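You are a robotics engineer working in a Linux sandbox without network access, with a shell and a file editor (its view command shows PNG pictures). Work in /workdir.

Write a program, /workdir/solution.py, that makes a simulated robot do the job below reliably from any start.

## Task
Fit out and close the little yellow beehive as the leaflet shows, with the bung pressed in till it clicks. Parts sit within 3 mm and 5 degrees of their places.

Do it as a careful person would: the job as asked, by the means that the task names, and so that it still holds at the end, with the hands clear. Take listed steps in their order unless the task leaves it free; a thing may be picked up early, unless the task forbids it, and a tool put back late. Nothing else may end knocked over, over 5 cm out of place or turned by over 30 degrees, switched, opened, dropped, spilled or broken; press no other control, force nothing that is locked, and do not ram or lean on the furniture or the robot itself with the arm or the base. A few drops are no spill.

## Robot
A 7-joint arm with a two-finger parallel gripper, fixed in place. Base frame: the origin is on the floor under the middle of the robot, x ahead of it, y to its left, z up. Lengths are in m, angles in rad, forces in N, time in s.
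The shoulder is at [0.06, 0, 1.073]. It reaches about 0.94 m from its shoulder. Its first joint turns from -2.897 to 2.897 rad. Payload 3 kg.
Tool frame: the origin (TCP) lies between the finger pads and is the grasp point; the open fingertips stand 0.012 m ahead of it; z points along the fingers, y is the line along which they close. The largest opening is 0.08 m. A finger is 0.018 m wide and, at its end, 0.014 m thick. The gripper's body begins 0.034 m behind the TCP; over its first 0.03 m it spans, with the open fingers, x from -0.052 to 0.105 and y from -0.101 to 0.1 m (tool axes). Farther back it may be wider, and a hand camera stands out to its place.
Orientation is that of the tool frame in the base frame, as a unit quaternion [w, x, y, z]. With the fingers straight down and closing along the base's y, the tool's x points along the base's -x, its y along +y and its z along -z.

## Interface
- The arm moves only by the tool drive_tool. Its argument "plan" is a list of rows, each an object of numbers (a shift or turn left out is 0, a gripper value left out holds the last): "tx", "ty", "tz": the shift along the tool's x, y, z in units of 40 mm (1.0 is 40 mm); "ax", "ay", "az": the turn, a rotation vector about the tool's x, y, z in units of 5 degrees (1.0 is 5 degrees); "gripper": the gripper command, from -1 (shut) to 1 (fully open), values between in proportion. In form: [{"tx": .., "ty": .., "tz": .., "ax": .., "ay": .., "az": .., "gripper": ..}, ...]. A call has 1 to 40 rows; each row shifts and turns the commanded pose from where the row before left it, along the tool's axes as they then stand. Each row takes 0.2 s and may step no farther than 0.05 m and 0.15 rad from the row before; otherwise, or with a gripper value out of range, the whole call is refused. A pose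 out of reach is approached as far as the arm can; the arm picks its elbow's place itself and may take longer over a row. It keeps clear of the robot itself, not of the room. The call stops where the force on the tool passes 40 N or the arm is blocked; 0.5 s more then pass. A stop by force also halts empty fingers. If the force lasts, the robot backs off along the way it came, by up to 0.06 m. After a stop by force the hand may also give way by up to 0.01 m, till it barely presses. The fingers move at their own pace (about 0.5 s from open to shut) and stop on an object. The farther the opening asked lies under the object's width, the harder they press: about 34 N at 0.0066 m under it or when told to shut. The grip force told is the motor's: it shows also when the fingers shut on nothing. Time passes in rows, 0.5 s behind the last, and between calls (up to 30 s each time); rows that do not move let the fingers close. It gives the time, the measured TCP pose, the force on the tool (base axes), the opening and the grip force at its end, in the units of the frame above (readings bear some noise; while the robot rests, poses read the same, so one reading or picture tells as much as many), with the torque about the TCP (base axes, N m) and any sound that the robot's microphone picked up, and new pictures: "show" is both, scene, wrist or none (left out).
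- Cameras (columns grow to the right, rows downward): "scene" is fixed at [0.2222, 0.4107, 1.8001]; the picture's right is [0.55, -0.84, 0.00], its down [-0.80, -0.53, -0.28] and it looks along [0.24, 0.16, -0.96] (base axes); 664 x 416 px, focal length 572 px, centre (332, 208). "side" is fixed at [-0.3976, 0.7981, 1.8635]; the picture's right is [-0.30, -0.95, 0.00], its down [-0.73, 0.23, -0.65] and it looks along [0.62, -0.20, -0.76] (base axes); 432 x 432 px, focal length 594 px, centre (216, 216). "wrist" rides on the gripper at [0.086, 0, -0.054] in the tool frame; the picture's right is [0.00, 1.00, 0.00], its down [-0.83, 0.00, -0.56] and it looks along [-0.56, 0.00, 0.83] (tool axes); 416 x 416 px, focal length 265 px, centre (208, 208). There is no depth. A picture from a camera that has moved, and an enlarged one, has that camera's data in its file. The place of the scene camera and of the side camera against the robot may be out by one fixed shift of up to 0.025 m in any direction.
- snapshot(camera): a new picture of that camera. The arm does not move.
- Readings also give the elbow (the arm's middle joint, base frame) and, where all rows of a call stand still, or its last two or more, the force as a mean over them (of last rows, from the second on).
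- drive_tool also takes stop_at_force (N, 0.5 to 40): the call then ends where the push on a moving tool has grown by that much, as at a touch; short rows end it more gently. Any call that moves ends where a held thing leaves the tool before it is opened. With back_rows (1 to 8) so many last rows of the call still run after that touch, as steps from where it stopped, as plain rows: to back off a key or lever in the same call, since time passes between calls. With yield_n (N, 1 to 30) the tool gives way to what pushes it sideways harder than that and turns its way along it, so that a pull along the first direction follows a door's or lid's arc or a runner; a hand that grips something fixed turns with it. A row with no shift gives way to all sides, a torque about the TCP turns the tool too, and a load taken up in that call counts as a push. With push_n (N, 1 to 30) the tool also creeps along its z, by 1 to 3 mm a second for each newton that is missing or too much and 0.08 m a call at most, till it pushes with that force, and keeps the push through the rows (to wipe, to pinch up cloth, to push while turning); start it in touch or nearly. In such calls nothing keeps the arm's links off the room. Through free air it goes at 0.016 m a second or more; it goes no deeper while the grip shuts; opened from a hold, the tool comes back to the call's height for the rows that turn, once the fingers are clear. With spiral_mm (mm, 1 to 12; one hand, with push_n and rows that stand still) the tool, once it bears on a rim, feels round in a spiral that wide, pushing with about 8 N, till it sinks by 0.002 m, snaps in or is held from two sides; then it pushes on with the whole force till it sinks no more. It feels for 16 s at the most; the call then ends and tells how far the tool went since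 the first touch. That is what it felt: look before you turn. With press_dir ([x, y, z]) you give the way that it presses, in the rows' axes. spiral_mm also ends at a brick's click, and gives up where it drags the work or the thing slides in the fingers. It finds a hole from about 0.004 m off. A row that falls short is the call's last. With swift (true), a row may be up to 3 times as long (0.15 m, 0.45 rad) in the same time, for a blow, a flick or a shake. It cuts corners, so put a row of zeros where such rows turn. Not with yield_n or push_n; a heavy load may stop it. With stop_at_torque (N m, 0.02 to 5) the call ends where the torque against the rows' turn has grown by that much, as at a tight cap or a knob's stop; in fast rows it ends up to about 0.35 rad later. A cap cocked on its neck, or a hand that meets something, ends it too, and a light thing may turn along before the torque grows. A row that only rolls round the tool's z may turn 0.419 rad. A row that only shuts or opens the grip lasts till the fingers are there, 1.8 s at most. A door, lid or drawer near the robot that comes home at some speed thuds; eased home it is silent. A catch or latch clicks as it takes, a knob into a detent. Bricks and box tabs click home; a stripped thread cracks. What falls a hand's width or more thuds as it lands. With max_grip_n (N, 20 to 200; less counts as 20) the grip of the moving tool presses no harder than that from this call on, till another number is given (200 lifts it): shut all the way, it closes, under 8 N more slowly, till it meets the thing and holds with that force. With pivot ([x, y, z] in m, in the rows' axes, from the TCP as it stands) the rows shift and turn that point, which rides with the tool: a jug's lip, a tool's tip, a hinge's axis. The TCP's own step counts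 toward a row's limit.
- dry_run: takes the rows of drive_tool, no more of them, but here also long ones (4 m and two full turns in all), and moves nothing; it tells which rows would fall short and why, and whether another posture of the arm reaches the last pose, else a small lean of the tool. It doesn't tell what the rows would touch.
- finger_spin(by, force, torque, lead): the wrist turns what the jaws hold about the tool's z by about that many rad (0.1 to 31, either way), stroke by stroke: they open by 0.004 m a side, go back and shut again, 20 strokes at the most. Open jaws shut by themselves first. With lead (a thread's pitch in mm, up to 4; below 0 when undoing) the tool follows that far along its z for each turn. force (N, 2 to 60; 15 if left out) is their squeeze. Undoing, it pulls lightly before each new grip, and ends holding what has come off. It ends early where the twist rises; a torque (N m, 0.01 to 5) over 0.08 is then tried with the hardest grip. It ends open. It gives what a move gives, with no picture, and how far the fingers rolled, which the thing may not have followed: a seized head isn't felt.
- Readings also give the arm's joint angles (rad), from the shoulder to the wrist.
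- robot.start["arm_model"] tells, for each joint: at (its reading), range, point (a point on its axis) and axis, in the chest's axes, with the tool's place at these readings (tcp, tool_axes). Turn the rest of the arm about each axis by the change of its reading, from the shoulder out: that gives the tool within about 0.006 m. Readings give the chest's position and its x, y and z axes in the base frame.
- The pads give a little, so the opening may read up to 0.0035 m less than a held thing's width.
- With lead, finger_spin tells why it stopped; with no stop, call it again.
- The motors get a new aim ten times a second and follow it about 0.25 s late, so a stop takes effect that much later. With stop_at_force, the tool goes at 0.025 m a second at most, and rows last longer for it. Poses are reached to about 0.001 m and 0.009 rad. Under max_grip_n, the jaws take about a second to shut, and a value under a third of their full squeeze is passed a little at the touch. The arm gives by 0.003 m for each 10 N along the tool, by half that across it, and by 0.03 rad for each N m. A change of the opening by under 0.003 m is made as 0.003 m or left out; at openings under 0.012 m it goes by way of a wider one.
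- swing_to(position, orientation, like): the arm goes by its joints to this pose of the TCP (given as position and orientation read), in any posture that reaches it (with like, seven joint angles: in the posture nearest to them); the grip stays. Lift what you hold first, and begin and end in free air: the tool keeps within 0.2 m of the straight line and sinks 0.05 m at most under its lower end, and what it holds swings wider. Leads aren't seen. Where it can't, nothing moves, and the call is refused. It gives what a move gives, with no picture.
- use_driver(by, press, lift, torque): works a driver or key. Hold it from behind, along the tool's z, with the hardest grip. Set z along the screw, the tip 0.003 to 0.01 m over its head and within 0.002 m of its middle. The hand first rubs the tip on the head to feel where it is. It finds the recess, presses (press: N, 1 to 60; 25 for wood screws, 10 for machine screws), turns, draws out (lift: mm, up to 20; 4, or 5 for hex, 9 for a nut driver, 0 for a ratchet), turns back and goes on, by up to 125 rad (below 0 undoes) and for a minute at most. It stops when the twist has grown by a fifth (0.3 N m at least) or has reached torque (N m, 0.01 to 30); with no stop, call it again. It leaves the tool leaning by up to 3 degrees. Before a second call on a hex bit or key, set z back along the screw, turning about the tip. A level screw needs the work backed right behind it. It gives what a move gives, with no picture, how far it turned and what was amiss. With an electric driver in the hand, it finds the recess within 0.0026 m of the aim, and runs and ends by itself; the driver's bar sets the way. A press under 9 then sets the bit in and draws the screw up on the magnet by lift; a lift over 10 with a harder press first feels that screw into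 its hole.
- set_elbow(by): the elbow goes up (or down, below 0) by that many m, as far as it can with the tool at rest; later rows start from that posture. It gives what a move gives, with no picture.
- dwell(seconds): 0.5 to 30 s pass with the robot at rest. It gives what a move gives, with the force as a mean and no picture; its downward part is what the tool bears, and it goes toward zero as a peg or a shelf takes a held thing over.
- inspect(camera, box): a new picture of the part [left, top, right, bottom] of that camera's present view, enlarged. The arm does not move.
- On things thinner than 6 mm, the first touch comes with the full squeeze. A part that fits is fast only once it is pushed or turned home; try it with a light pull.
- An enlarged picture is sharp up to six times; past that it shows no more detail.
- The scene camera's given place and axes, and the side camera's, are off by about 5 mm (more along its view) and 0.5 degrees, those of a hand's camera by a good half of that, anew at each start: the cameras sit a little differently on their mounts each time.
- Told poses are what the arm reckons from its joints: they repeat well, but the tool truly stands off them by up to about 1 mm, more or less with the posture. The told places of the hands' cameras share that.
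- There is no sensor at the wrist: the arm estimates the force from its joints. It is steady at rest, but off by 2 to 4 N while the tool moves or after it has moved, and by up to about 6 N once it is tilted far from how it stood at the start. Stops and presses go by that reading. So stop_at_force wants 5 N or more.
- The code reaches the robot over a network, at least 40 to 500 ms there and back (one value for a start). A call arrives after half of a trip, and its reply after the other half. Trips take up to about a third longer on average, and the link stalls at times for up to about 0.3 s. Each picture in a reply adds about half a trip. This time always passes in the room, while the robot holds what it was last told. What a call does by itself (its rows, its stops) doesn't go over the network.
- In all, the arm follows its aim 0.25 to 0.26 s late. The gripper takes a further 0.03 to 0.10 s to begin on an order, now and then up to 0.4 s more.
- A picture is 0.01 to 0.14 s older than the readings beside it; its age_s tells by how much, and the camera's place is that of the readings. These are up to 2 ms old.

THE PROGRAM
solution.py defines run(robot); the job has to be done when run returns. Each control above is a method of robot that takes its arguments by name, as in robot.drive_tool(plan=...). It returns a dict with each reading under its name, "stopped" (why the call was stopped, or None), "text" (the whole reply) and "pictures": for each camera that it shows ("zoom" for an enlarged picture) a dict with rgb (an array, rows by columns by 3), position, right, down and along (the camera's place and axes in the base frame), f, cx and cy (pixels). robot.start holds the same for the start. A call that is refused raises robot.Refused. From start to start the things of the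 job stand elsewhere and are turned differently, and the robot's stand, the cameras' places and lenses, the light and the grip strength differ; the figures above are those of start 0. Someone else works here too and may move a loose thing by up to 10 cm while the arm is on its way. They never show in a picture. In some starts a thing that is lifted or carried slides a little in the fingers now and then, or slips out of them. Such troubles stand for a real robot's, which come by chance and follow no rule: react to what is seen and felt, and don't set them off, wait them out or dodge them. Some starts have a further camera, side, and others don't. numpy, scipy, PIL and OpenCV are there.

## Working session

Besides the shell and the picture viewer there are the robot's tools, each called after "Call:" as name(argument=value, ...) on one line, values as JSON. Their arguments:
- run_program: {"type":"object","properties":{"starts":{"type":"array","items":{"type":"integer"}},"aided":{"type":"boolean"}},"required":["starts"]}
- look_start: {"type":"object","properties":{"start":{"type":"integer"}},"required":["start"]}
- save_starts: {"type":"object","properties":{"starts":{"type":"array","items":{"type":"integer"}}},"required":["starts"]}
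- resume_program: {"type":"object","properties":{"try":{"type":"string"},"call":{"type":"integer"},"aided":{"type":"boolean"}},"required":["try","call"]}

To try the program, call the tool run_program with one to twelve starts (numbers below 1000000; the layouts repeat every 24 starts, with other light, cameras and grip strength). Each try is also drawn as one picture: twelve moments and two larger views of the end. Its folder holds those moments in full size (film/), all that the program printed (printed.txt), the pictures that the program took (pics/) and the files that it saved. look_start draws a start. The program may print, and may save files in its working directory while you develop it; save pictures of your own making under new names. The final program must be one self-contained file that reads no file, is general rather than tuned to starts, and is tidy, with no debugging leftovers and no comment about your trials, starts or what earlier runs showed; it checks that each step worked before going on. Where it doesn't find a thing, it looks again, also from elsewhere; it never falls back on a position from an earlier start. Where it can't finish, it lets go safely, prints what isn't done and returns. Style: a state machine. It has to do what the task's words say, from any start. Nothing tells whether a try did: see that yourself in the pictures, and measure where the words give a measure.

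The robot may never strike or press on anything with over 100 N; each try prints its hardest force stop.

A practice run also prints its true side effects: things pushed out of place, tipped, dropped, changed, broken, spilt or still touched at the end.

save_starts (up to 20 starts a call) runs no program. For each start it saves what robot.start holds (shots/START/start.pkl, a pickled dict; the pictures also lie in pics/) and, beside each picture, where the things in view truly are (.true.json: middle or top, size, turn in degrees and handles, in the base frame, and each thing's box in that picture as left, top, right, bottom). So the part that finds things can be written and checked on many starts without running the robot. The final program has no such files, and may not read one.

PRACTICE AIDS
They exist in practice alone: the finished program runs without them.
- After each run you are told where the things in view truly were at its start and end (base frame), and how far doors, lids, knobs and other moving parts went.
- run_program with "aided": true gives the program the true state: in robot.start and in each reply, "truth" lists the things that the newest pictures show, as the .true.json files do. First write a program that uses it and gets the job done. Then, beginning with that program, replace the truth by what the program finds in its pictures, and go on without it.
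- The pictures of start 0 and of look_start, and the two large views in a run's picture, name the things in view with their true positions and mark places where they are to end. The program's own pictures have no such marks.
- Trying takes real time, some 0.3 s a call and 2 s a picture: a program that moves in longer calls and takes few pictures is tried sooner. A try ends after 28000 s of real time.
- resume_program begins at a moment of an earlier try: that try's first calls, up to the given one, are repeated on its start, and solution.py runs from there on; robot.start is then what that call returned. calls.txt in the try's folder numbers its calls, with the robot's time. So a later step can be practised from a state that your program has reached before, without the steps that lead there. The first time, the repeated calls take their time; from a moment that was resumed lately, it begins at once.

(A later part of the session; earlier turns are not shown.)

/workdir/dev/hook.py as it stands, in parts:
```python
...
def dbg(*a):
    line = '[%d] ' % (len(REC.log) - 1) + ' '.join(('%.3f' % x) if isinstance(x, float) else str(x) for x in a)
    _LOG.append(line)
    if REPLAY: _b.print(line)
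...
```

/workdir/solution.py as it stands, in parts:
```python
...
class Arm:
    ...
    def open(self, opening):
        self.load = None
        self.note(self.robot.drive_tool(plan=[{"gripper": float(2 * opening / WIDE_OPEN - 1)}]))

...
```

```bash
cd /workdir; cat src/60_steps.py
```

```text
# ----------------------------------------------------------------------------
# The leaflet's steps, and how each part is held for its step
# ----------------------------------------------------------------------------

@dataclass
class Grip:
    tool: np.ndarray    # the tool's pose in the part's frame
    entry: np.ndarray   # the same before the fingers close: in closing they may draw a light part over and turn it
    width: float
    wide: float         # the opening with which they come down
    cost: float
    play: float = 3.5 * MM  # how much wider than the part they open to let it go

    @property
    def loose(self):
        return max(self.width + self.play, 13 * MM)

    def holds(self, opening):
        """Whether the shut fingers stand as far apart as they should on the part, which may have stayed askew."""
        askew = 20 * MM * np.sin(angle_between(self.entry, self.tool))
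        return max(self.width - 4.5 * MM, 2 * MM) < opening < self.width + askew + 2.5 * MM


def grips(spots, heading, width, depths, tilt, asides=(0,), skews=(0,), handicap=0.0):
    """Ways to pinch a part from its top, in mm and degrees; the first spot and depth and that tilt are best.

    spots: places on its top. heading: the camera's side. depths: how far down the fingertips reach.
    asides, skews: how far off centre and how far turned the fingers may come down.
    """
    options = []
    for (i, place), (j, depth), lean in itertools.product(enumerate(spots), enumerate(depths), range(-24, 51, 4)):
        T = hand_pose(np.array(place) * MM, heading * DEG, lean * DEG) @ shift(z=-FINGER_TIP / 2)
        T = raised(T, (place[2] - depth) * MM - lowest(T, fingers(0)[:1]))
        for aside, skew in itertools.product(asides, skews):
            entry = nudged(T, at_mm(*place), [0, 0, 0, 0, 0, skew * DEG]) @ shift(y=aside * MM)
            wide = ((width + 26 * np.sin(abs(skew) * DEG)) / np.cos(skew * DEG) + 2 * abs(aside) + 12) * MM
            cost = handicap + 0.15 * i + 0.6 * j + ((lean - tilt) / 25) ** 2 + abs(aside) / 8 + abs(skew) / 20
            if wide < WIDE_OPEN + 5 * MM:
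                options.append(Grip(T, entry, width * MM, min(wide, WIDE_OPEN), cost))
    return options


def pinches(spots, axis, width, play=3.5):
    """Ways to pinch a part that has fallen over: closing along this axis of it, at the spots (mm), from all round."""
    options, axes = [], np.eye(3)
    for place, angle, side, back in itertools.product(spots, np.arange(0, 360, 12) * DEG, (1, -1), (0, 4, 8)):
        across, ahead = side * axes[axis], apply(turn(*axes[axis] * angle), axes[axis - 1])
        T = pose(np.c_[np.cross(across, ahead), across, ahead], (np.array(place) - back * ahead) * MM)
        options.append(Grip(T, T, width * MM, (width + 12) * MM, 1.5 + back / 8, play * MM))
    return options


@dataclass(eq=False)
class Step:
    """Putting a part on a seat. Places and heights are in mm from the seat."""
    part: Thing
    base: Thing                     # what it goes on or in
    seat: np.ndarray                # its pose there
    grips: list
    halts: tuple = ((0, 0, 20),)    # places from which to look on the way in
    mouths: tuple = (10,)           # heights at which it is steadied before it goes straight on down
    slack: float = 8                # held up higher than this, it has missed its seat
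    drops: tuple = (0,)             # heights from which it may be let go where the fingers have no room lower down
    leans: tuple = (0,)             # the degrees by which it may lean when it is let go
    tolerance: float = 3.5          # seen farther from its seat than this, it is set right; most seats guide it home
    aside: bool = False             # whether it only moves the part about, to make room or to take it better
    again: bool = False             # whether the part is already there, but may have been dragged off its seat

    @property
    def goal(self):
        return self.base.pose @ self.seat


def leaflet_steps(bench):
    """The steps in the leaflet's order."""
    hive, board = bench.hive, bench.board
    excluder_grips = grips([(0, 0, 88)], 90, 4, (20, 12), 12) + pinches([(0, 0, 79), (0, 38, 79)], 0, 4)
    feeder_grips = grips([(0, 0, 88)], 0, 12, (19, 12), 8)
    frame_grips = grips([(0, 0, 84)], 90, 16, (17, 12, 6), 10) + pinches([(0, 0, 80), (0, 24, 80), (0, 38, 80)], 0, 16)
    block_grips = grips([(0, -y, 22) for y in (2, 4, 6, 8, 10)], 90, 50, (13, 9), 24, (0, -11, 11))
    board_grips = grips([(x, y, 20) for y in (0, -20, -40) for x in (49, -49)], 90, 14, (13,), 4, (0, -12, 12))
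    bung_grips = grips([(0, 0, 17.5)], 0, 37, (9.5,), 0, (0, -9, 9, -18, 18))
    roof_grips = grips([(0, 0, 57)], 0, 20, (19,), 8, (0, -12, 12))
    board_step = Step(board, hive, at_mm(0, 0, 100), board_grips, [(0, 0, 20)], [4], 4.5, tolerance=1.6)
    return [
        Step(bench.excluder, hive, at_mm(SLOT_X, 0, 10), excluder_grips, [(6, 0, 104)], [94]),
        Step(bench.feeder, hive, at_mm(73, 0, 10), feeder_grips, [(0, 0, 104)], [94, 3], tolerance=1.6),
        *[Step(frame, hive, at_mm(x, 0, 15), frame_grips, [(0, 0, 100), (0, 0, 20)], [11], 5, (0, 8, 14))
          for frame, x in zip(bench.frames, NOTCH_X)],
        Step(bench.block, hive, at_mm(CRADLE[0], CRADLE[1] + 0.6, 10), block_grips, [(0, -4, 105)], [8], 2.2),
        board_step,
        Step(bench.bung, board, at_mm(0, 0, 0), bung_grips, [(0, 0, 36), (0, 0, 18)], [8], 3.5),
        replace(board_step, tolerance=1.9, again=True),
        Step(bench.roof, hive, at_mm(0, 0, 90), roof_grips, [(0, 0, 45)], [19, 3], 5, tolerance=1.6),
    ]


def spare_grips(bench):
    """Further grips that serve only to move things about on the table."""
    across = grips([(-x, 0, 22) for x in (0, 8, 16)], 0, 24, (15,), 0, (0, -12, 12, -24, 24), (0, -20, 20, -40, 40))
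    cornerwise = [grip for skew in (-8, 8, -16, 16, -24, 24) for grip in grips(
        [(0, 0, 22)], 90 + skew, 50 * np.cos(skew * DEG) + 23 * np.sin(abs(skew) * DEG), (15,), 20, handicap=abs(skew) / 20)]
    by_lug_or_foot = pinches([(0, 54, 80), (0, -54, 80)], 2, 8, 26) + pinches([(0, 0, 6), (0, 34, 6)], 0, 12)
    return {
        **dict.fromkeys(bench.frames, by_lug_or_foot),
        bench.block: across + cornerwise + pinches([(0, 0, 11)], 0, 50) + pinches([(0, 0, 12), (15, 0, 11)], 1, 23)
                     + pinches([(16, 0, 11)], 2, 22),
        bench.feeder: pinches([(0, 0, 79)], 1, 12) + pinches([(0, 34, 55), (0, 34, 12), (0, 0, 12)], 0, 41),
        bench.bung: pinches([(0, 0, 11.5), (0, 0, 8.5)], 0, 37),
        bench.rack: grips([(0, 54, 100), (0, -54, 100)], 0, 12, (20,), 4),
        bench.stand: grips([(0, y, 22) for y in (0, 25)], 90, 48, (15,), 4),
    }


@dataclass
class Plan:
    step: Step
    grip: Grip
    pick: np.ndarray    # the turn that makes the part lie the way round that the grip means
    place: np.ndarray   # its pose, so turned, against its seat when it is let go
    drop: float         # the same upward
    cost: float


EASY = 6.0      # a plan that costs no more than this needs no bettering
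POSTURES = [np.eye(4), turn(x=np.pi / 2), turn(y=np.pi / 2), turn(x=np.pi)]     # upright, on a side, upside down


class Planner:
    def __init__(self, bench, steps):
        self.bench = bench
        self.setbacks = []      # poses of the tool from which taking a part has come to nothing
        self.handles = spare_grips(bench)
        for step in steps:
            if not step.again:
                self.handles[step.part] = step.grips + self.handles.get(step.part, [])

    def picks(self, part, T, options):
        """(cost, grip, turn) for each of the grips with which the part can be taken at T, the best first."""
        bench, ways = self.bench, []
        obstacles, beside = bench.obstacles(part), Obstacles(bench.around(part))
        itself, bearing = Obstacles([(T, part.shape.hull)]), bench.arm.reach.bearing(T[:3, 3])
        for grip in options:
            tools = [(T @ spin @ grip.entry, spin) for spin in part.shape.alike(np.eye(4))]
            cost, tool, spin = min(((bench.strain(tool, grip.wide, obstacles, LIFT) + 0.2 * abs(wrap(yaw_of(tool) - bearing)),
                                     tool, spin) for tool, spin in tools), key=first)
            if np.isfinite(cost):
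                cost += grip.cost + shortfall(itself.clearance(tool, HAND), 2 * MM, 8 * MM)
                cost += sum(1.5 * np.exp(-((offset(tool, P) / MM_DEG / 12) ** 2).sum()) for P in self.setbacks)
                if not np.allclose(grip.entry, grip.tool):
                    cost += shortfall(beside.clearance(tool @ inverse(grip.tool), part.shape.hull), 3 * MM, 10 * MM)
                hand = np.vstack([HAND, fingers(grip.wide)])
                if np.isfinite(cost) and all(solids.clearance(backed(tool, by), hand) > 0
                                             for by in (0, 0.02, 0.05) for solids in (itself, obstacles)):
                    ways.append((cost, grip, spin))
        return sorted(ways, key=first)

    def seating(self, step, ways):
        """The best of the ways to take the part that also serves to seat it, or None."""
        bench, part, goal, best = self.bench, step.part, step.goal, None
        obstacles = bench.obstacles(part)
        for cost, grip, pick in ways:
            heading = yaw_of(part.pose @ pick @ grip.tool)
            spins = [pick] if part in bench.holders else part.shape.alike(np.eye(4))
            spins = [np.eye(4), turn(z=np.pi)] if step.aside and part.shape is BUNG else spins
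            for drop, lean, spin in itertools.product(step.drops, step.leans, spins):
                total = cost + drop / 30 + abs(lean) / 12
                if best and total >= best.cost:
                    continue
                T = nudged(goal @ spin, goal @ spin @ grip.tool, [0, 0, 0, 0, lean * DEG, 0])
                T = raised(T, lowest(goal, part.shape.hull) - lowest(T, part.shape.hull))
                tool = raised(T @ grip.tool, drop * MM)
                total += bench.strain(tool, grip.loose, obstacles, LIFT) + 0.2 * abs(wrap(yaw_of(tool) - heading))
                if total < (best.cost if best else np.inf):
                    best = Plan(step, grip, pick, inverse(goal) @ T, drop * MM, total)
        return best

    def free_places(self, part, T):
        """(room, pose) for the places on the table to which the part at T could be shifted."""
        bench, shape = self.bench, part.shape
        beside, core = Obstacles(bench.around(part)), (shape.corners(T) + apply(T, shape.middle)) / 2
        for x, y in itertools.product(np.arange(-0.6, 0.6, 0.025), repeat=2):
            way = shift(*bench.table.pose[:3, :2] @ (x, y))
            if bench.on_table(apply(way, core), 25 * MM):
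                room = beside.clearance(way @ T, shape.hull)
                if room > 12 * MM:
                    yield room, way @ T

    def set_down(self, part, T, base=None, leans=(0,)):
        base = base or self.bench.table
        return Step(part, base, inverse(base.pose) @ T, self.handles[part], leans=leans, aside=True)

    def rests(self, part, posture, places=None):
        """Steps that set the part down in this posture, turned all ways, on free parts of the table or at the places.

        A part that has to be turned over may be let go leaning, as long as it is sure to fall into the posture.
        """
        bench, shape = self.bench, part.shape
        if shape is FRAME and posture is POSTURES[0]:
            yield from self.hangings(part)
            return
        beside, rest = Obstacles(bench.around(part)), bench.table.pose @ raised(posture, -lowest(posture, shape.hull))
        size = np.ptp(shape.corners(posture), axis=0)
        most = 0.7 * np.arctan2(size[:2].min(), size[2]) / DEG
        if most < 12:
            return
        leans = sorted((lean for lean in np.arange(-45, 46, 7.5) if abs(lean) < most), key=abs)
        if abs(lean_of(part.pose) - lean_of(posture)) < 20 * DEG and places is None:
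            leans = leans[:1]
        if places is None:
            places = [apply(T, shape.middle) for _, T in sorted(self.free_places(part, rest), key=lambda place: (
                0.1 * np.linalg.norm((place[1] - bench.hive.pose)[:3, 3]) - min(place[0], 0.07)))][::2][:45]
        for place, yaw in itertools.product(places, range(0, 180 if abs(posture[2, 2]) > 0.5 else 360, 45)):
            T = nudged(rest, middle_axes(shape, rest), [0, 0, 0, 0, 0, yaw * DEG])
            T = shift(*(place - apply(T, shape.middle))[:2]) @ T
            if beside.clearance(T, shape.hull) > 12 * MM:
                yield self.set_down(part, T, leans=leans)

    def hangings(self, frame):
        """Steps that lay a frame's lugs on the walls of the holder or the hive, where it has room to swing down."""
        bench = self.bench
        beside = Obstacles(bench.around(frame))
        for base, x, side in itertools.product((bench.rack, bench.hive), (0, -12, 12, -24, 24, -36, 36, -48, 48, -60, 60),
                                               (1, -1)):
            lugs = base.pose @ at_mm(x, 0, 109)
            swing = [lugs @ turn(y=side * angle * DEG) @ at_mm(0, 0, -80) for angle in (-20, 0, 25, 50, 70, 90)]
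            free = list(itertools.takewhile(lambda T: beside.clearance(T, FRAME.hull[1:]) > 2 * MM, swing))
            yield from (self.set_down(frame, T, base) for T in free[3:])

    def prospect(self, step, T):
        """The cost of the next move with the part at T: seating it or, if it lies over, turning it up on the spot."""
        part, lean = step.part, lean_of(T)
        if lean < 20 * DEG:
            plans = [self.seating(step, self.picks(part, T, step.grips))]
        else:
            ways = self.picks(part, T, self.handles[part])[:30]
            plans = [self.seating(rest, ways) for posture in POSTURES if 20 * DEG < lean - lean_of(posture) < 110 * DEG
                     for rest in self.rests(part, posture, [apply(T, part.shape.middle)])]
        return min((plan.cost for plan in plans if plan), default=np.inf)

    def staging(self, step, limit):
        """A plan under this cost that sets the part down as upright as can be, and where it can be taken better."""
        part, lean, best = step.part, lean_of(step.part.pose), None
        ways = self.picks(part, part.pose, self.handles[part])[:60]
        for posture in POSTURES:
            gain = lean - lean_of(posture)
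            for rest in self.rests(part, posture) if ways and -30 * DEG < gain < 125 * DEG else ():
                move = self.seating(rest, ways)
                if move and move.cost < limit:
                    after = 0 if rest.base is not self.bench.table else self.prospect(step, rest.goal)
                    cost = max(move.cost, min(after, EASY + 2) if gain > 60 * DEG else after)
                    if cost < limit:
                        best, limit = move, cost
                        if limit < max(ways[0][0] + 2, 3 if lean < 20 * DEG else EASY):
                            break
            if best:
                break
        return best

    def plan(self, step):
        """A plan for the step, or else one that makes the step possible or easier; None if there is neither."""
        part = step.part
        best = self.seating(step, self.picks(part, part.pose, step.grips))
        if step.aside or part.shape is EXCLUDER or best and (best.cost < EASY or part.shape is FRAME):
            return best
        return self.staging(step, best.cost - 2 if best else np.inf) or best

    def pusher(self, part, direction, length):
        """(cost, first pose, last pose) of the shut fingers for pushing the part that far; None if they have no room."""
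        bench, solid, options = self.bench, (part.pose, part.shape.hull), []
        obstacles, itself = bench.obstacles(part), Obstacles([solid])
        middle, heights = apply(part.pose, part.shape.middle), part.shape.corners(part.pose)[:, 2]
        bearing, hand = np.arctan2(direction[1], direction[0]), np.vstack([HAND, fingers(0)])
        for height, aside in itertools.product(np.linspace(heights.max() - 7 * MM, heights.min() + 7 * MM, 8),
                                               np.arange(-12, 13, 3) * MM):
            behind = apply(upright((*middle[:2], height), bearing), (-0.2, aside, 0))
            spot = behind + direction * (cast(behind, direction, [solid]) - 14 * MM).clip(0, 1)
            for heading, tilt in itertools.product(np.arange(4) * np.pi / 2, np.array([0, 16, -16, 32]) * DEG):
                tool = hand_pose(spot, bearing + heading, tilt) @ shift(z=-FINGER_TIP / 2)
                if 0 < itself.clearance(shift(*-8 * MM * direction) @ tool, hand) < 20 * MM:
                    way = [shift(*direction * s) @ tool for s in (-8 * MM, length / 2, length + 3 * MM)]
                    if all(obstacles.clearance(backed(T, by), hand) > MM for T in way for by in (0, 0.03)):
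                        cost = max(bench.strain(T, 0, obstacles, LIFT) for T in way)
                        options.append((cost + abs(aside) / 0.01 + (height - heights.min()) / 0.05, way[0], way[-1]))
        return min((option for option in options if np.isfinite(option[0])), key=first, default=None)

    def shove(self, part):
        """(first pose, last pose of the fingers, the part's new pose) for pushing it to where it can be taken; or None.

        On its way the part may brush along its neighbours.
        """
        bench, shape, T = self.bench, part.shape, part.pose
        beside = Obstacles(bench.around(part))
        least = min(beside.clearance(T, shape.hull), 3 * MM) - 2.5 * MM
        along = min((T[:3, axis] for axis in np.argsort(shape.low - shape.high)[:2]), key=lambda v: round(abs(v[2]), 1))
        swings = np.array([0, 180, 90, -90, 45, -45, 135, -135]) * DEG
        directions = [apply(turn(z=swing), unit(along * [1, 1, 0])) for swing in swings]
        for length in np.arange(0.02, 0.11, 0.01):
            directions = [d for d in directions if beside.clearance(shift(*d * length) @ T, shape.hull) > least - length / 5
                          and bench.on_table(apply(T, shape.middle)[None] + d * length, 10 * MM)]
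            for direction in directions:
                nearly = shift(*direction * (length - 5 * MM)) @ T
                if any(cost < EASY for cost, _, _ in self.picks(part, nearly, self.handles[part])):
                    way = self.pusher(part, direction, length)
                    if way:
                        return *way[1:], shift(*direction * length) @ T
        return None

    def parking(self, thing):
        """Steps that set a thing aside: on the table, the nearest first, and last on the crown board's battens."""
        bench, board = self.bench, self.bench.board
        places = sorted((T for _, T in self.free_places(thing, thing.pose)),
                        key=lambda T: np.linalg.norm((T - thing.pose)[:3, 3]))
        steps = [self.set_down(thing, T) for T in places[1:60]]
        if thing is bench.rack and board.holder is bench.table and board.pose is not None:
            steps.append(self.set_down(thing, pose(thing.pose[:3, :3], apply(board.pose, (0, 0, BOARD.high[2]))), board))
        return steps

    @contextmanager
    def supposing(self, thing, T):
        """For the time being, take a thing on the table to be at T or, with None, gone."""
        home, thing.place = thing.place, None if T is None else inverse(self.bench.table.pose) @ T
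        yield
        thing.place = home

    def clearing(self, step):
        """A step that moves a neighbour out of this step's way, or None."""
        bench, part = self.bench, step.part
        neighbours = [thing for thing in bench.loose if thing.holder is bench.table and thing is not part.root
                      and thing.pose is not None and lean_of(thing.pose) < 5 * DEG]
        for thing in sorted(neighbours, key=lambda t: distance(part.pose[None, :3, 3], t.pose, t.shape.hull)[0])[:2]:
            with self.supposing(thing, None):
                ideal = self.plan(step)
                options = [grip for _, grip, _ in self.picks(part, part.pose, self.handles[part])]
            ways = self.picks(thing, thing.pose, self.handles[thing]) if ideal else []
            for aside in self.parking(thing) if ways else ():
                limit = max(ideal.cost + 2, EASY)
                with self.supposing(thing, aside.goal):
                    plan = any(cost < limit for cost, _, _ in self.picks(part, part.pose, options)) and self.plan(step)
                if plan and plan.cost < limit and self.seating(aside, ways):
                    return aside
        return None
```

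```bash
cd /workdir; head -300 src/70_machine.py
```

```text
# ----------------------------------------------------------------------------
# The state machine
# ----------------------------------------------------------------------------

class State(Enum):
    """Each state's value names the method that runs it and returns the next state."""
    FIND_HIVE = "find_hive"
    CALIBRATE = "calibrate"
    SURVEY = "survey"
    GLANCE = "glance"
    CHOOSE = "choose"
    MAKE_ROOM = "make_room"
    LOCATE = "locate"
    GRASP = "grasp"
    CARRY = "carry"
    INSERT = "insert"
    PRESS = "press"
    RELEASE = "release"
    CHECK = "check"
    SLIPPED = "slipped"
    SEARCH = "search"
    RECOVER = "recover"
    SWEEP = "sweep"
    BACK_OFF = "back_off"
    PUT_BACK = "put_back"
    GIVE_UP = "give_up"
    FINISH = "finish"
    END = None


TABLE_HEIGHTS = np.arange(0.6, 0.91, 0.05)
BEARINGS = np.array([0, -35, 35, -70, 70]) * DEG      # bearings, from the first one, from which to look for the hive
OVERVIEWS = [(0, 0), (0.28, 0), (-0.29, 0), (0.36, 0.14), (0.36, -0.14), (-0.36, 0.14), (-0.36, -0.14), (0, -0.16)]
IN_HOLDER = MM_DEG * [0.7, 0.7, 0.3, 0.2, 1, 0.4]
ON_SEAT = MM_DEG * [1.5, 1.5, 0.3, 0.3, 0.5, 1.5]
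OFF_SEAT = MM_DEG * [2, 2, 2, 2, 2, 2]
NUDGES = [(0, 0), (0, 0), (0.9, 0), (-0.9, 0), (0, 0.9), (0, -0.9)]     # mm, for one try after another
MOST_VISITS = 14    # to one state during one of the leaflet's steps


class Job:
    def __init__(self, robot):
        self.robot = robot
        self.arm = Arm(robot)
        self.home = self.arm.aim
        self.bench = Bench(self.arm)
        self.todo = leaflet_steps(self.bench)
        self.planner = Planner(self.bench, self.todo)
        self.plan = None
        self.glances = []           # (tool pose, view) from before the part was taken
        self.former = None          # the part's pose in those views
        self.origin = None          # the step that would put it back where it was taken
        self.held = None            # its pose in the tool's frame
        self.last_seen = None       # its pose when it left the fingers
        self.misses = 0             # how often it has failed to go home since it was taken
        self.clicked = False        # whether the bung has been heard to click since it was taken
        self.halted = None          # the state in which a move was last blocked
        self.visits = Counter()     # how often each state has run for the present step

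    def run(self):
        state = State.FIND_HIVE
        while state is not State.END:
            self.visits[state] += 1
            if self.visits[state] > MOST_VISITS:
                state = State.END if state is State.GIVE_UP else State.GIVE_UP
                continue
            dbg('==', state.name, self.todo[0].part.name if self.todo else '')
            try:
                state = getattr(self, state.value)()
            except Slipped:
                dbg('SLIPPED', np.round(offset(self.arm.tool @ self.held, self.bench.hive.pose)[:3] / MM))
                self.let_go()
                state = State.SLIPPED
            except (Blocked, self.robot.Refused):
                dbg('BLOCKED')
                self.halted = self.halted if state is State.BACK_OFF else state
                state = State.BACK_OFF

    @property
    def part(self):
        return self.todo[0].part

    # Getting to know the bench

    def find_hive(self):
        """Find the hive roughly in a wide view, then exactly from close by. Each new try is made from elsewhere."""
        arm, bench, tries = self.arm, self.bench, self.visits[State.FIND_HIVE] - 1
        if tries:
            bearing = arm.reach.bearing(self.home[:3, 3]) + BEARINGS[tries % len(BEARINGS)]
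            lookout = hand_pose(apply(upright(arm.reach.shoulder, bearing), (0.42, 0, 0.16)), bearing, 45 * DEG)
            arm.rise(lookout[2, 3] - arm.aim[2, 3])
            arm.cross(lookout)
        rough, backing = max((spot_hive(view, TABLE_HEIGHTS, arm.reach.shoulder, 0.95)
                              for view in [arm.scene()] + ([arm.look()] if tries else [])), key=second)
        dbg('scene hive', backing)
        if backing > 0.4:
            top = apply(rough, (0, 0, HIVE.high[2]))
            arm.rise(rough[2, 3] + 0.36 - arm.aim[2, 3])
            arm.cross(arm.view_pose(top, arm.reach.bearing(top) + np.pi, 0, 0.31))
            T, backing = spot_hive(arm.look(), rough[2, 3] + np.arange(-0.04, 0.041, 0.02), top, 0.12)
            dbg('wrist hive', backing)
            if backing > 0.75:
                bench.table.pose, bench.hive.place = T, np.eye(4)
                return State.CALIBRATE
        return State.FIND_HIVE

    def calibrate(self):
        """See the hive from four sides: that gives the table's height and the hand camera's true seat."""
        arm, bench = self.arm, self.bench
        T, sightings = bench.hive.pose, []
        top = apply(T, (0, 0, HIVE.high[2]))
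        for swing, tilt in np.array([(80, 0), (180, -10), (270, 10), (0, 35)]) * DEG:
            arm.cross(arm.view_pose(top, arm.reach.bearing(top) + swing, tilt, 0.29))
            view = arm.look(HIVE.corners(T, 12 * MM))
            seen, backing = track(HIVE, T, [view], spans_for(HIVE, (16, 16, 9, 0, 0, 1)), ANYWHERE)
            dbg('calib', backing)
            if backing < 0.7:
                return State.FIND_HIVE
            sightings.append((view, fit(HIVE, seen, [view], ANYWHERE, 1.5 * MM)))
        T, arm.mount = calibrate(sightings)
        dbg('mount', np.round(offset(arm.mount, np.eye(4)) / MM_DEG, 2), 'hive', T[:3, 3], yaw_of(T) / DEG)
        bench.table.pose = upright(T[:3, 3], yaw_of(T))
        return State.SURVEY

    def overview(self, point):
        """A wide view of the table round a point, from above all that stands there."""
        arm = self.arm
        bearing = arm.reach.bearing(point)
        tool = arm.view_pose(apply(upright(point, bearing), (0.04, 0, 0)), bearing, 22 * DEG, 0.46)
        arm.rise(tool[2, 3] - arm.aim[2, 3])
        arm.cross(tool)
        return arm.look()

    def survey(self):
        bench, views = self.bench, []
        for count, (x, y) in enumerate(OVERVIEWS, 1):
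            views.append(self.overview(apply(bench.table.pose, (x, y, 0))))
            if count < 3:
                continue
            if bench.leaflet.pose is None:
                T = spot_leaflet(views, bench.table.pose)
                bench.leaflet.place = None if T is None else inverse(bench.table.pose) @ T
            for thing in bench.loose:
                if thing.pose is None:
                    bench.find(thing, views if count == 3 else views[-1:], bench.table.pose[:3, 3], 0.6)
            if all(thing.pose is not None for thing in bench.things):
                break
        bench.note_extent()
        for thing in bench.things: dbg('  at', thing.name, None if thing.pose is None else (np.round(thing.pose[:3, 3], 4), round(yaw_of(thing.pose) / DEG, 1)))
        return State.GLANCE

    def glance(self):
        """Look over both ends of the next part's way, for what has moved and for comparing should it get lost."""
        arm, bench, part = self.arm, self.bench, self.part
        if part.pose is None:
            return State.SWEEP
        way = (part.pose - bench.hive.pose)[:3, 3] * [1, 1, 0]
        way = way if np.linalg.norm(way) > 0.2 else 0.2 * unit(way + 0.01 * bench.hive.pose[:3, 0])
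        arm.open(WIDE_OPEN)
        self.glances = []
        for point in bench.hive.pose[:3, 3] + np.outer((0, 1), way):
            view = self.overview(point)
            bench.review(view, point)
            self.glances.append((arm.aim, view))
        self.former = part.pose
        dbg('STATE', [(t.name, t.holder and t.holder.name, None if t.pose is None else np.round(t.pose[:3], 5).tolist()) for t in [bench.table, *bench.things]])
        return State.CHECK if self.todo[0].again and not self.visits[State.CHECK] else State.CHOOSE

    # Taking a part

    def choose(self):
        step = self.todo[0]
        self.plan = self.planner.plan(step)
        if self.plan: dbg('plan', self.plan.cost, np.round(self.plan.grip.tool[:3, 3] / MM, 1), 'tilt', round(np.arcsin(self.entry()[2, 0]) / DEG), 'entry', np.round(offset(self.plan.grip.entry, self.plan.grip.tool) / MM_DEG), 'drop', self.plan.drop, *(['STAGING', np.round(offset(self.plan.step.goal, self.bench.hive.pose) / MM_DEG), 'lean', lean_of(self.plan.step.goal @ self.plan.place) / DEG] if self.plan.step is not step else []))
        return State.LOCATE if self.plan else State.MAKE_ROOM

    def make_room(self):
        """The fingers can't get at the part: push it out into the open, or else shift a neighbour first."""
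        arm, step = self.arm, self.todo[0]
        shove = self.part.holder not in self.bench.holders and self.planner.shove(self.part)
        if shove:
            begin, end, pushed = shove
            dbg('SHOVE!', np.round(offset(begin, self.bench.hive.pose) / MM_DEG), np.round((end - begin)[:3, 3] / MM))
            arm.open(0)
            self.bench.travel(arm.reach.drawn_in(raised(backed(begin, 0.03), 0.03), 0))
            if arm.feel(backed(begin, 0.03), 5 * MM) and arm.settle(begin):
                arm.feel(end, 3 * MM, 9)
                arm.feel(between(arm.aim, begin, 0.1))
                self.part.pose = pushed
            arm.rise(LIFT, 0.012)
            return State.SEARCH
        aside = not step.aside and self.planner.clearing(step)
        if not aside:
            return State.GIVE_UP
        dbg('CLEARING!', aside.part.name, np.round(offset(aside.goal, aside.part.pose) / MM_DEG))
        if aside.part in self.bench.holders and strayed(aside.part.shape, aside.goal, aside.part.pose) > 0.038:
            self.todo.insert(1, self.planner.set_down(aside.part, aside.part.pose))
        self.todo.insert(0, aside)
        self.origin = self.last_seen = None
        return State.GLANCE

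    def entry(self):
        """The tool's pose for closing on the part."""
        return self.part.pose @ self.plan.pick @ self.plan.grip.entry

    def over_part(self, by):
        """The same with the fingertips drawn back to this far over the part."""
        entry = self.entry()
        top = self.part.shape.corners(self.part.pose)[:, 2].max()
        return self.arm.reach.drawn_in(backed(entry, min(top - lowest(entry, fingers(0)), 0.04) + by), 0)

    def sight_part(self):
        """Look at the part, and first at its holder if it has one; False if it isn't where it was."""
        bench, part = self.bench, self.part
        whole = part.holder if part.holder in bench.holders else part
        view = self.arm.look(whole.shape.corners(whole.pose, 12 * MM))
        if whole is part:
            return bench.follow(part, view, (10, 10, 0, 0, 0, 10))
        return (bench.follow(whole, view)
                and bench.follow(part, view, (2, 0, 0, 0, 4, 0), IN_HOLDER, part.pose @ shift(z=8 * MM), step=MM))

    def locate(self):
        arm, bench, part = self.arm, self.bench, self.part
        was, over = part.pose, self.over_part(0.05)
        bench.travel(arm.reach.drawn_in(raised(over, max(bench.floor + 0.17 - over[2, 3], 0))))
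        if bench.review(arm.look(), was[:3, 3]):
            return State.GLANCE
        arm.open(self.plan.grip.wide)
        if not self.sight_part():
            return State.SEARCH
        return State.GRASP if strayed(part.shape, was, part.pose) < 7 * MM else State.CHOOSE

    def grasp(self):
        arm, bench, plan, part = self.arm, self.bench, self.plan, self.part
        if not arm.feel(self.over_part(12 * MM), 5 * MM, 10):
            self.planner.setbacks.append(self.entry())
            return State.SEARCH
        if not self.sight_part():
            return State.SEARCH
        arm.move(self.over_part(12 * MM))
        arm.settle(self.entry())
        dbg('at grasp', np.round(offset(arm.tool, self.entry()) / MM_DEG, 2), arm.force)
        if arm.tool[2, 3] > self.entry()[2, 3] + 2 * MM:
            return self.missed_grasp()
        arm.shut()
        dbg('shut', arm.width / MM, np.round(offset(arm.tool, self.entry()) / MM_DEG, 2), arm.force)
        if not plan.grip.holds(arm.width):
            arm.open(plan.grip.wide)
            return self.missed_grasp()
        self.held, arm.load, self.misses = inverse(plan.grip.tool), arm.width, 0
        self.clicked &= part is not bench.bung
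        self.origin = replace(plan.step, base=part.holder, seat=part.place, halts=plan.step.halts[:1])
        bench.lodge(part, None, None)
        arm.rise(20 * MM, 5 * MM)
        return State.CARRY

    def missed_grasp(self):
        self.planner.setbacks.append(self.entry())
        self.arm.move(self.over_part(12 * MM), 5 * MM)
        return State.CHOOSE if self.visits[State.GRASP] % 3 else State.RECOVER

    # Seating it

    def over_seat(self, place):
        """The tool's pose that has the held part at this place (mm) from its seat."""
        step = self.plan.step
        return shift(*step.base.pose[:3, :3] @ place * MM) @ step.goal @ self.plan.place @ inverse(self.held)

    def from_seat(self):
        """Where (mm) the held part is, seen from its seat."""
        step = self.plan.step
        return (self.arm.tool @ self.held - step.goal @ self.plan.place)[:3, 3] @ step.base.pose[:3, :3] / MM

    def height(self):
        return self.from_seat()[2]

    def carry(self):
        """Take the part to its first halt; a frame goes along the middle of the frame holder and of the hive."""
        arm, bench, step = self.arm, self.bench, self.plan.step
        there, stops = raised(self.over_seat(step.halts[0]), 8 * MM), []
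        if (np.linalg.norm(self.from_seat()[:2]) < 8 and self.height() < step.halts[0][2]
                and angle_between(there, arm.aim) < 8 * DEG):
            return State.INSERT
        if self.part.shape is FRAME and {self.origin.base, step.base} == {bench.rack, bench.hive}:
            for holder, tool, other in ((self.origin.base, arm.aim, there), (step.base, there, arm.aim)):
                here, far = (offset(T, holder.pose)[0] for T in (tool, other))
                stops.append(shift(*holder.pose[:3, 0] * (np.sign(far) * holder.shape.high[0] - here)) @ tool)
        bench.travel(*stops, there, load=(self.held, self.part.shape.hull))
        return State.INSERT

    def sight_held(self):
        """Measure how the part sits in the fingers; gives the wide one of the views taken for that."""
        arm, shape = self.arm, self.part.shape
        corners = shape.corners(self.held, 5 * MM)
        near_end = apply(arm.tool, corners[corners[:, 0] > corners[:, 0].max() - 0.06])
        views = [arm.look()] + ([arm.look(near_end)] if shape.radius < 0.1 else [])
        T, backing = track_held(shape, arm.tool @ self.held, views, arm.tool, self.bench.around(exact=True))
        dbg('HELD1' if strayed(shape, T, arm.tool @ self.held) > 2 * MM else 'held', backing, np.round(offset(inverse(arm.tool) @ T @ self.plan.grip.tool, np.eye(4)) / MM_DEG, 1))
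```

```bash
cd /workdir; tail -n +301 src/70_machine.py
```

```text
        least = 3.5 * MM if shape is ROOF else 0    # the roof shows little more than its rounded handle
        if backing > 0.5 and np.linalg.norm(offset(T, arm.tool @ self.held)[:3]) > least:
            self.held = inverse(arm.tool) @ T
        return views[0]

    def sight_base(self, base, view):
        """Measure where a seat's base stands, if the view shows enough of it; False if it isn't there."""
        bench = self.bench
        hidden_by = [] if self.held is None else [(self.arm.tool @ self.held, self.part.shape.hull)]
        if base is bench.table:
            return True
        seen = Outline(base.shape, base.pose, view, [*bench.around(base), *hidden_by]).share_seen
        if seen < 0.4 and bench.adjust(base, view, hidden_by):
            return True
        return seen > 0.13 and bench.follow(base, view, (8, 8, 0, 0, 0, 3), BENEATH, hidden_by=hidden_by) or seen < 0.4

    def line_up(self, halt):
        """Bring the part to this place before its seat, looking at both; False if that fails."""
        for _ in range(3):
            before = self.over_seat(halt)
            free = self.arm.feel(before, 4 * MM)
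            if not self.sight_base(self.plan.step.base, self.sight_held()):
                return False
            if np.abs(offset(self.over_seat(halt), before) / MM_DEG).max() < 2.5:
                break
            self.arm.rise(self.over_seat(halt)[2, 3] - self.arm.aim[2, 3], 5 * MM)
        return free

    def lower(self, nudge):
        """Feel the part down onto its seat, or as far as the fingers can go; False if it hasn't got there."""
        arm, plan, step = self.arm, self.plan, self.plan.step
        sag = (arm.tool @ inverse(plan.grip.tool) - arm.tool @ self.held)[2, 3]
        last = (plan.drop - sag) / MM if plan.drop else -12
        free = all(arm.settle(self.over_seat((*nudge, max(mouth, last)))) for mouth in step.mouths)
        dbg('mouth', free, np.round(offset(arm.tool @ self.held, step.goal @ plan.place) / MM_DEG, 1))
        if free and last < step.mouths[-1]:
            free = arm.feel(raised(arm.aim, (last - self.height()) * MM))
        dbg('down', free, np.round(offset(arm.tool @ self.held, step.goal @ plan.place) / MM_DEG, 1), arm.force)
        if plan.drop:
            return self.height() < last + 3
        if free or self.height() > step.slack:
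            self.sight_held()
        return -8 < self.height() < step.slack

    def insert(self):
        """Try to seat the part. If the last try leaves it nearly home, it is let go there and looked at."""
        arm, step = self.arm, self.plan.step
        arm.heard = ""
        halts = [halt for halt in step.halts if halt[2] < self.height() + 10] or step.halts[-1:]
        if all(self.line_up(halt) for halt in halts):
            if self.lower(NUDGES[self.misses]) or self.misses == len(NUDGES) - 1 and -8 < self.height() < 24:
                return State.PRESS if self.part is self.bench.bung and step is self.todo[0] else State.RELEASE
        dbg('INSERT FAILED', self.height())
        return self.retry()

    def retry(self):
        """Draw the part back from its seat for another try."""
        height, halt = self.height(), min(halt[2] for halt in self.plan.step.halts)
        self.arm.rise(max(halt - height, 6) * MM, 5 * MM)
        self.misses += 1
        return State.INSERT if self.misses < len(NUDGES) else State.PUT_BACK

    def press(self):
        arm = self.arm
        for force in (26, 37):
            if "snap" not in arm.heard:
                arm.feel(raised(arm.aim, -(self.height() + 14) * MM), MM, force)
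                arm.note(self.robot.dwell(seconds=0.5))
                dbg('pressed', self.height(), arm.force, arm.heard)
        self.clicked = "snap" in arm.heard
        return State.RELEASE if self.clicked else self.retry()

    def let_go(self):
        self.last_seen, self.held = self.arm.tool @ self.held @ inverse(self.plan.pick), None

    def release(self):
        arm, plan, step = self.arm, self.plan, self.plan.step
        arm.open(max(plan.grip.loose, arm.width + 3.5 * MM))
        self.let_go()
        self.bench.lodge(step.part, step.base, step.seat)
        arm.rise(LIFT, 0.012)
        if step is self.todo[0]:
            return State.CHECK
        return State.RECOVER if lean_of(self.last_seen) > 7 * DEG else State.CHOOSE

    def close_views(self, T, base):
        """Views of the part, at about T, from one side after another; the base shows how they fit together."""
        arm, bench, shape = self.arm, self.bench, self.part.shape
        points = np.vstack([shape.corners(T, 25 * MM)] + ([] if base is bench.table else [base.shape.corners(base.pose)]))
        for count, tool in enumerate(bench.viewpoints(shape, T, bench.around(self.part, True), 0.17 + shape.radius)[:3]):
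            bench.travel(tool)
            view, was = arm.look(points), base.pose
            self.sight_base(base, view)
            if count and base is not bench.table:
                back = was @ inverse(base.pose)
                view.camera, base.root.pose = back @ view.camera, back @ base.root.pose
            yield view

    def seated(self, T):
        """Whether the part is on its seat if this is its pose. After each try to set it right, a little less is asked."""
        step, shape = self.todo[0], self.part.shape
        x, y, z, *angles = offset(nearest_turn(shape.alike(T), step.goal), step.goal) / MM_DEG
        if step.aside:
            return np.hypot(x, y) < 10 and abs(z) < 6 and np.linalg.norm(angles) < 10
        if shape is BUNG:
            angles[2] = 0 if self.clicked else np.inf
        limit = max(step.tolerance, min(step.tolerance + 0.35 * (self.visits[State.CHECK] - 1), 2.7))
        level = np.hypot(*angles[:2]) < (1.5 if shape in (BOARD, ROOF) else 3.5)
        return np.hypot(x, y) < limit and abs(z) < 2.4 and level and abs(angles[2]) < 3.5

    def next_step(self):
        self.todo.pop(0)
        self.glances, self.origin, self.last_seen = [], None, None
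        self.visits.clear()
        return State.GLANCE if self.todo else State.FINISH

    def check(self):
        """Look at the part until the views together tell a pose on its seat from the best one off it."""
        step, part, views, sure = self.todo[0], self.part, [], False
        on_seat = rival = None
        for view in self.close_views(step.goal, step.base):
            views.append(view)
            others = self.bench.around(part, True, apart=True)
            on_seat = track(part.shape, step.goal, views, spans_for(part.shape, (3, 3, 0, 0, 0, 2), MM), ON_SEAT,
                            others=others, hints=on_seat[:1] if on_seat else ())
            rival = track(part.shape, raised(step.goal, 5 * MM), views, spans_for(part.shape, (6, 4, 4, 5, 0, 2)),
                          OFF_SEAT, others=others, hints=rival[:1] if rival else ())
            dbg('CHECK', part.name, on_seat[1], np.round(offset(on_seat[0], step.goal) / MM_DEG, 1), 'rival', rival[1], np.round(offset(rival[0], step.goal) / MM_DEG, 1))
            T = (on_seat if on_seat[1] > rival[1] - 0.035 * len(views) else rival)[0]
            sure = support(part.shape, T, views, others, 1.2 * MM) > 0.95 - 0.15 * len(views)
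            if sure and self.seated(T) and len(views) > bool(self.plan.drop):
                part.pose = T
                return self.next_step()
        dbg('OFFSEAT!')
        if sure and on_seat[1] > 0.75:
            part.pose = T
            return State.CHOOSE
        return State.RECOVER

    # Troubles

    def slipped(self):
        """A part that slips out just over the place where it came from has most likely dropped back."""
        self.arm.rise(0.06, 0.012)
        if strayed(self.part.shape, self.last_seen, self.origin.goal) < 0.03 and lean_of(self.origin.goal) < 5 * DEG:
            self.bench.lodge(self.part, self.origin.base, self.origin.seat)
            return State.CHOOSE
        return State.RECOVER

    def search(self):
        """Look for the part, or its holder, upright on the table round where it was last seen."""
        bench, part = self.bench, self.part
        thing = part.holder if part.holder in bench.holders else part
        was = thing.pose
        if thing.holder is bench.table and lean_of(was) < 5 * DEG:
            if bench.find(thing, [self.overview(was[:3, 3])], was[:3, 3], 0.3):
                if strayed(thing.shape, was, thing.pose) > 4 * MM or self.visits[State.SEARCH] % 2:
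                    return State.GLANCE if self.origin is None else State.CHOOSE
        return State.RECOVER

    def recover(self):
        """Find a part that has got away, in whatever posture, from what has changed since the glances."""
        arm, bench, step, part = self.arm, self.bench, self.todo[0], self.part
        believed = [] if part.pose is None else [part.pose]
        expected = believed + [T for T in (self.last_seen, step.goal, self.former) if T is not None]
        bench.lodge(part, None, None)
        traces = []
        for tool, before in self.glances:
            arm.rise(tool[2, 3] - arm.aim[2, 3])
            arm.cross(tool)
            arm.open(WIDE_OPEN)
            traces.append(Traces(before, arm.look(), bench.solids(exact=True), (self.former, part.shape.hull)))
        hunt = Hunt(part.shape, traces, bench, expected, self.visits[State.RECOVER])
        dbg('HUNT', part.name, [np.round(T[:3], 5).tolist() for T in expected])
        for hints in [believed] * len(believed) + [[]] * 3:
            guesses = hunt.guesses(hints)
            middle = apply(guesses[0], part.shape.middle)
            base = next((bench.topmost(thing) for thing in (bench.hive, bench.rack) if thing.pose is not None
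                         and distance(middle[None], thing.pose, thing.shape.hull)[0] < 0.05), bench.table)
            T, backing = hunt.settle(guesses, list(self.close_views(guesses[0], base)))
            dbg('FOUND!', backing, hunt.rate(T), np.round(offset(T, bench.hive.pose) / MM_DEG, 1), 'middle', apply(T, part.shape.middle), 'lean', lean_of(T) / DEG)
            if backing + 0.2 * max(hunt.rate(T) - 0.8, 0) > 0.6:
                return self.note_found(nearest_turn(part.shape.alike(T), self.former),
                                       bench.hive if base.root is bench.hive else bench.table)
            hunt.rule_out(middle)
        return State.SWEEP

    def note_found(self, T, base):
        step, part = self.todo[0], self.part
        if self.seated(T):
            self.bench.lodge(part, step.base, inverse(step.base.pose) @ T)
            return self.next_step()
        if self.origin and self.origin.base in self.bench.holders and strayed(part.shape, T, self.origin.goal) < 4 * MM:
            base, T = self.origin.base, self.origin.goal
        self.bench.lodge(part, base, inverse(base.pose) @ T)
        return State.CHOOSE

    def sweep(self):
        """Look all over the bench for the part, or its holder, standing upright."""
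        bench, part = self.bench, self.part
        thing = part.holder if part.holder in bench.holders else part
        if thing in bench.loose:
            bench.lodge(thing, bench.table, None)
            for x, y in OVERVIEWS:
                point = apply(bench.table.pose, (x, y, 0))
                if bench.find(thing, [self.overview(point)], point, 0.3):
                    return State.GLANCE
        return State.RECOVER if self.glances and self.visits[State.SWEEP] < 3 else State.GIVE_UP

    def back_off(self):
        """Get clear after a blocked move, and take up what was being done."""
        arm, bench = self.arm, self.bench
        arm.drive(divided(arm.aim, arm.reach.drawn_in(raised(arm.aim, 0.04), 0), 8 * MM, 0.1))
        arm.unwind()
        if bench.extent is None:
            return State.FIND_HIVE
        if self.held is not None:
            return State.CARRY if self.visits[State.BACK_OFF] % 2 else State.PUT_BACK
        if self.halted is State.RELEASE:
            return State.CHECK if self.plan.step is self.todo[0] else State.CHOOSE
        if self.halted in (State.LOCATE, State.GRASP):
            self.planner.setbacks.append(self.entry())
            return State.CHOOSE
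        return self.halted

    def put_back(self):
        """Return the part to where it came from, so as to have the hand and its camera free."""
        if self.plan.step is self.origin:
            return State.GIVE_UP
        self.planner.setbacks.append(self.origin.goal @ self.plan.pick @ self.plan.grip.entry)
        self.plan, self.misses = replace(self.plan, step=self.origin, place=self.plan.pick, drop=0.0), 0
        return State.CARRY

    # Ending

    def give_up(self):
        arm = self.arm
        if self.held is not None:
            arm.feel(raised(arm.aim, self.bench.floor - arm.aim[2, 3]), 4 * MM)
            arm.open(self.plan.grip.loose)
            self.let_go()
        print("Not done:", ", ".join(dict.fromkeys(step.part.name for step in self.todo)))
        return State.FINISH

    def finish(self):
        if self.bench.table.pose is not None:
            self.arm.rise(self.bench.floor + 0.3 - self.arm.aim[2, 3])
        return State.END


def run(robot):
    Job(robot).run()
```

```bash
cd /workdir; cat > dev/final.py <<'EOF'
import ast, glob, re
parts = []
for f in sorted(glob.glob('/workdir/src/*.py')):
    lines = [l for l in open(f).read().split('\n') if 'dbg(' not in l]
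    parts.append('\n'.join(lines).strip('\n'))
text = '\n\n\n'.join(parts) + '\n'
ast.parse(text)
open('/workdir/solution.py', 'w').write(text)
EOF
cat > dev/build.sh <<'EOF'
#!/bin/bash
# build.sh [extra files] : dev build with recorder;  build.sh final : clean build
cd /workdir
if [ "$1" = final ]; then python dev/final.py; else cat src/*.py "$@" dev/hook.py > solution.py; fi
python -m py_compile solution.py && rm -rf __pycache__ && wc -l solution.py
EOF
dev/build.sh final; grep -n "dbg\|TRUTH\|truth" solution.py; python -m pyflakes solution.py 2>&1 | head; awk 'length>125' solution.py | wc -l; awk 'length>120' solution.py | wc -l; cat dev/ev.py; dev/build.sh
```

```text
2278 solution.py
python3.13: No module named pyflakes
3
29
# ev.py RUNPREFIX... : one-line score of aided runs from the last truth, plus notable log lines
import sys,pickle,glob,re,numpy as np
SEAT={'queen excluder':[(46,0,54)],'bee feeder':[(73,0,54)],'comb frame':[(x,0,57) for x in(22,-12,-46,-80)],'entrance block':[(-30,-73,21)],'crown board':[(0,0,110)],'feed hole bung':[(0,0,109)],'hive roof':[(0,0,118.5)]}
def score(tr):
    h=[t for t in tr if 'mating' in t['name']][0]; a=np.radians(h['yaw']); R=np.array([[np.cos(a),-np.sin(a),0],[np.sin(a),np.cos(a),0],[0,0,1]])
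    o=np.array([*h['centre'][:2],h['foot_top_z'][0]])+R@[0,.018,0]; out=[]; ok=True
    for n,seats in SEAT.items():
        ts=[t for t in tr if t['name']==n]
        for s in seats:
            if not ts: out.append('?'); ok=False; continue
            t=min(ts,key=lambda t:np.linalg.norm((t['centre']-o)@R*1000-s)); d=np.linalg.norm((t['centre']-o)@R*1000-s)
            ang=max(abs((t['yaw']-h['yaw']+90)%180-90)*('bung' not in n),t['tilt'])
            out.append('%.1f'%d+('/%d'%ang if ang>1 else '')); ok&=bool(d<3 and ang<5)
    return ('OK  ' if ok else 'BAD ')+' '.join(out)
for p in sys.argv[1:]:
  for d in sorted(glob.glob('/workdir/runs/%s*'%p),key=lambda d:(d.split('_')[0],int(d.split('start')[-1].split('_')[0]))):
    try: log=sum((pickle.load(open(f,'rb')) for f in sorted(glob.glob(d+'/rec*.pkl'))),[]); txt=open(d+'/log.txt').read()
    except Exception as e: print(d,e); continue
    tr={}
    for c in log:
        new={}
        for t in c[2].get('truth') or []: new.setdefault(t['name'],[]).append(t)
        for k,v in new.items():
            if len(v)>=len(tr.get(k,[])): tr[k]=v
    tr=sum(tr.values(),[])
    notes=[]
    for m in re.finditer(r'\[(\d+)\] +(SLIPPED|BLOCKED|EXC|PRINT|REVIEW \w+ \w*|HELD1|INSERT FAILED|BASE NOT|== SEARCH|SOUND heard (?!snap)\w+|[A-Z]{4,}!\S*)',txt): notes.append('%s@%s'%(m[2].strip().replace('== ','').replace('SOUND heard ',''),m[1]))
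    print(d.split('/')[-1],len(log),score(tr) if tr else '',' '.join(notes)[:330])
2351 solution.py
```

```bash
cd /workdir; ls runs | tail -20; ls runs/039*start79*; du -sh runs; df -h /workdir | tail -1
```

```text
035_start56
035_start57
036_start48
036_start50
036_start51
036_start52
036_start59
036_start60
036_start61
036_start62
037_start61
038_start62
039_start73
039_start77
039_start78
039_start79
039_start80
039_start81
039_start82
039_start87
calls.txt
film
film.png
log.txt
pics
printed.txt
rec00.pkl
rec01.pkl
rec02.pkl
rec03.pkl
rec04.pkl
solution.py
3.9G	runs
/dev/vda        252G  5.4G   76G   7% /
```

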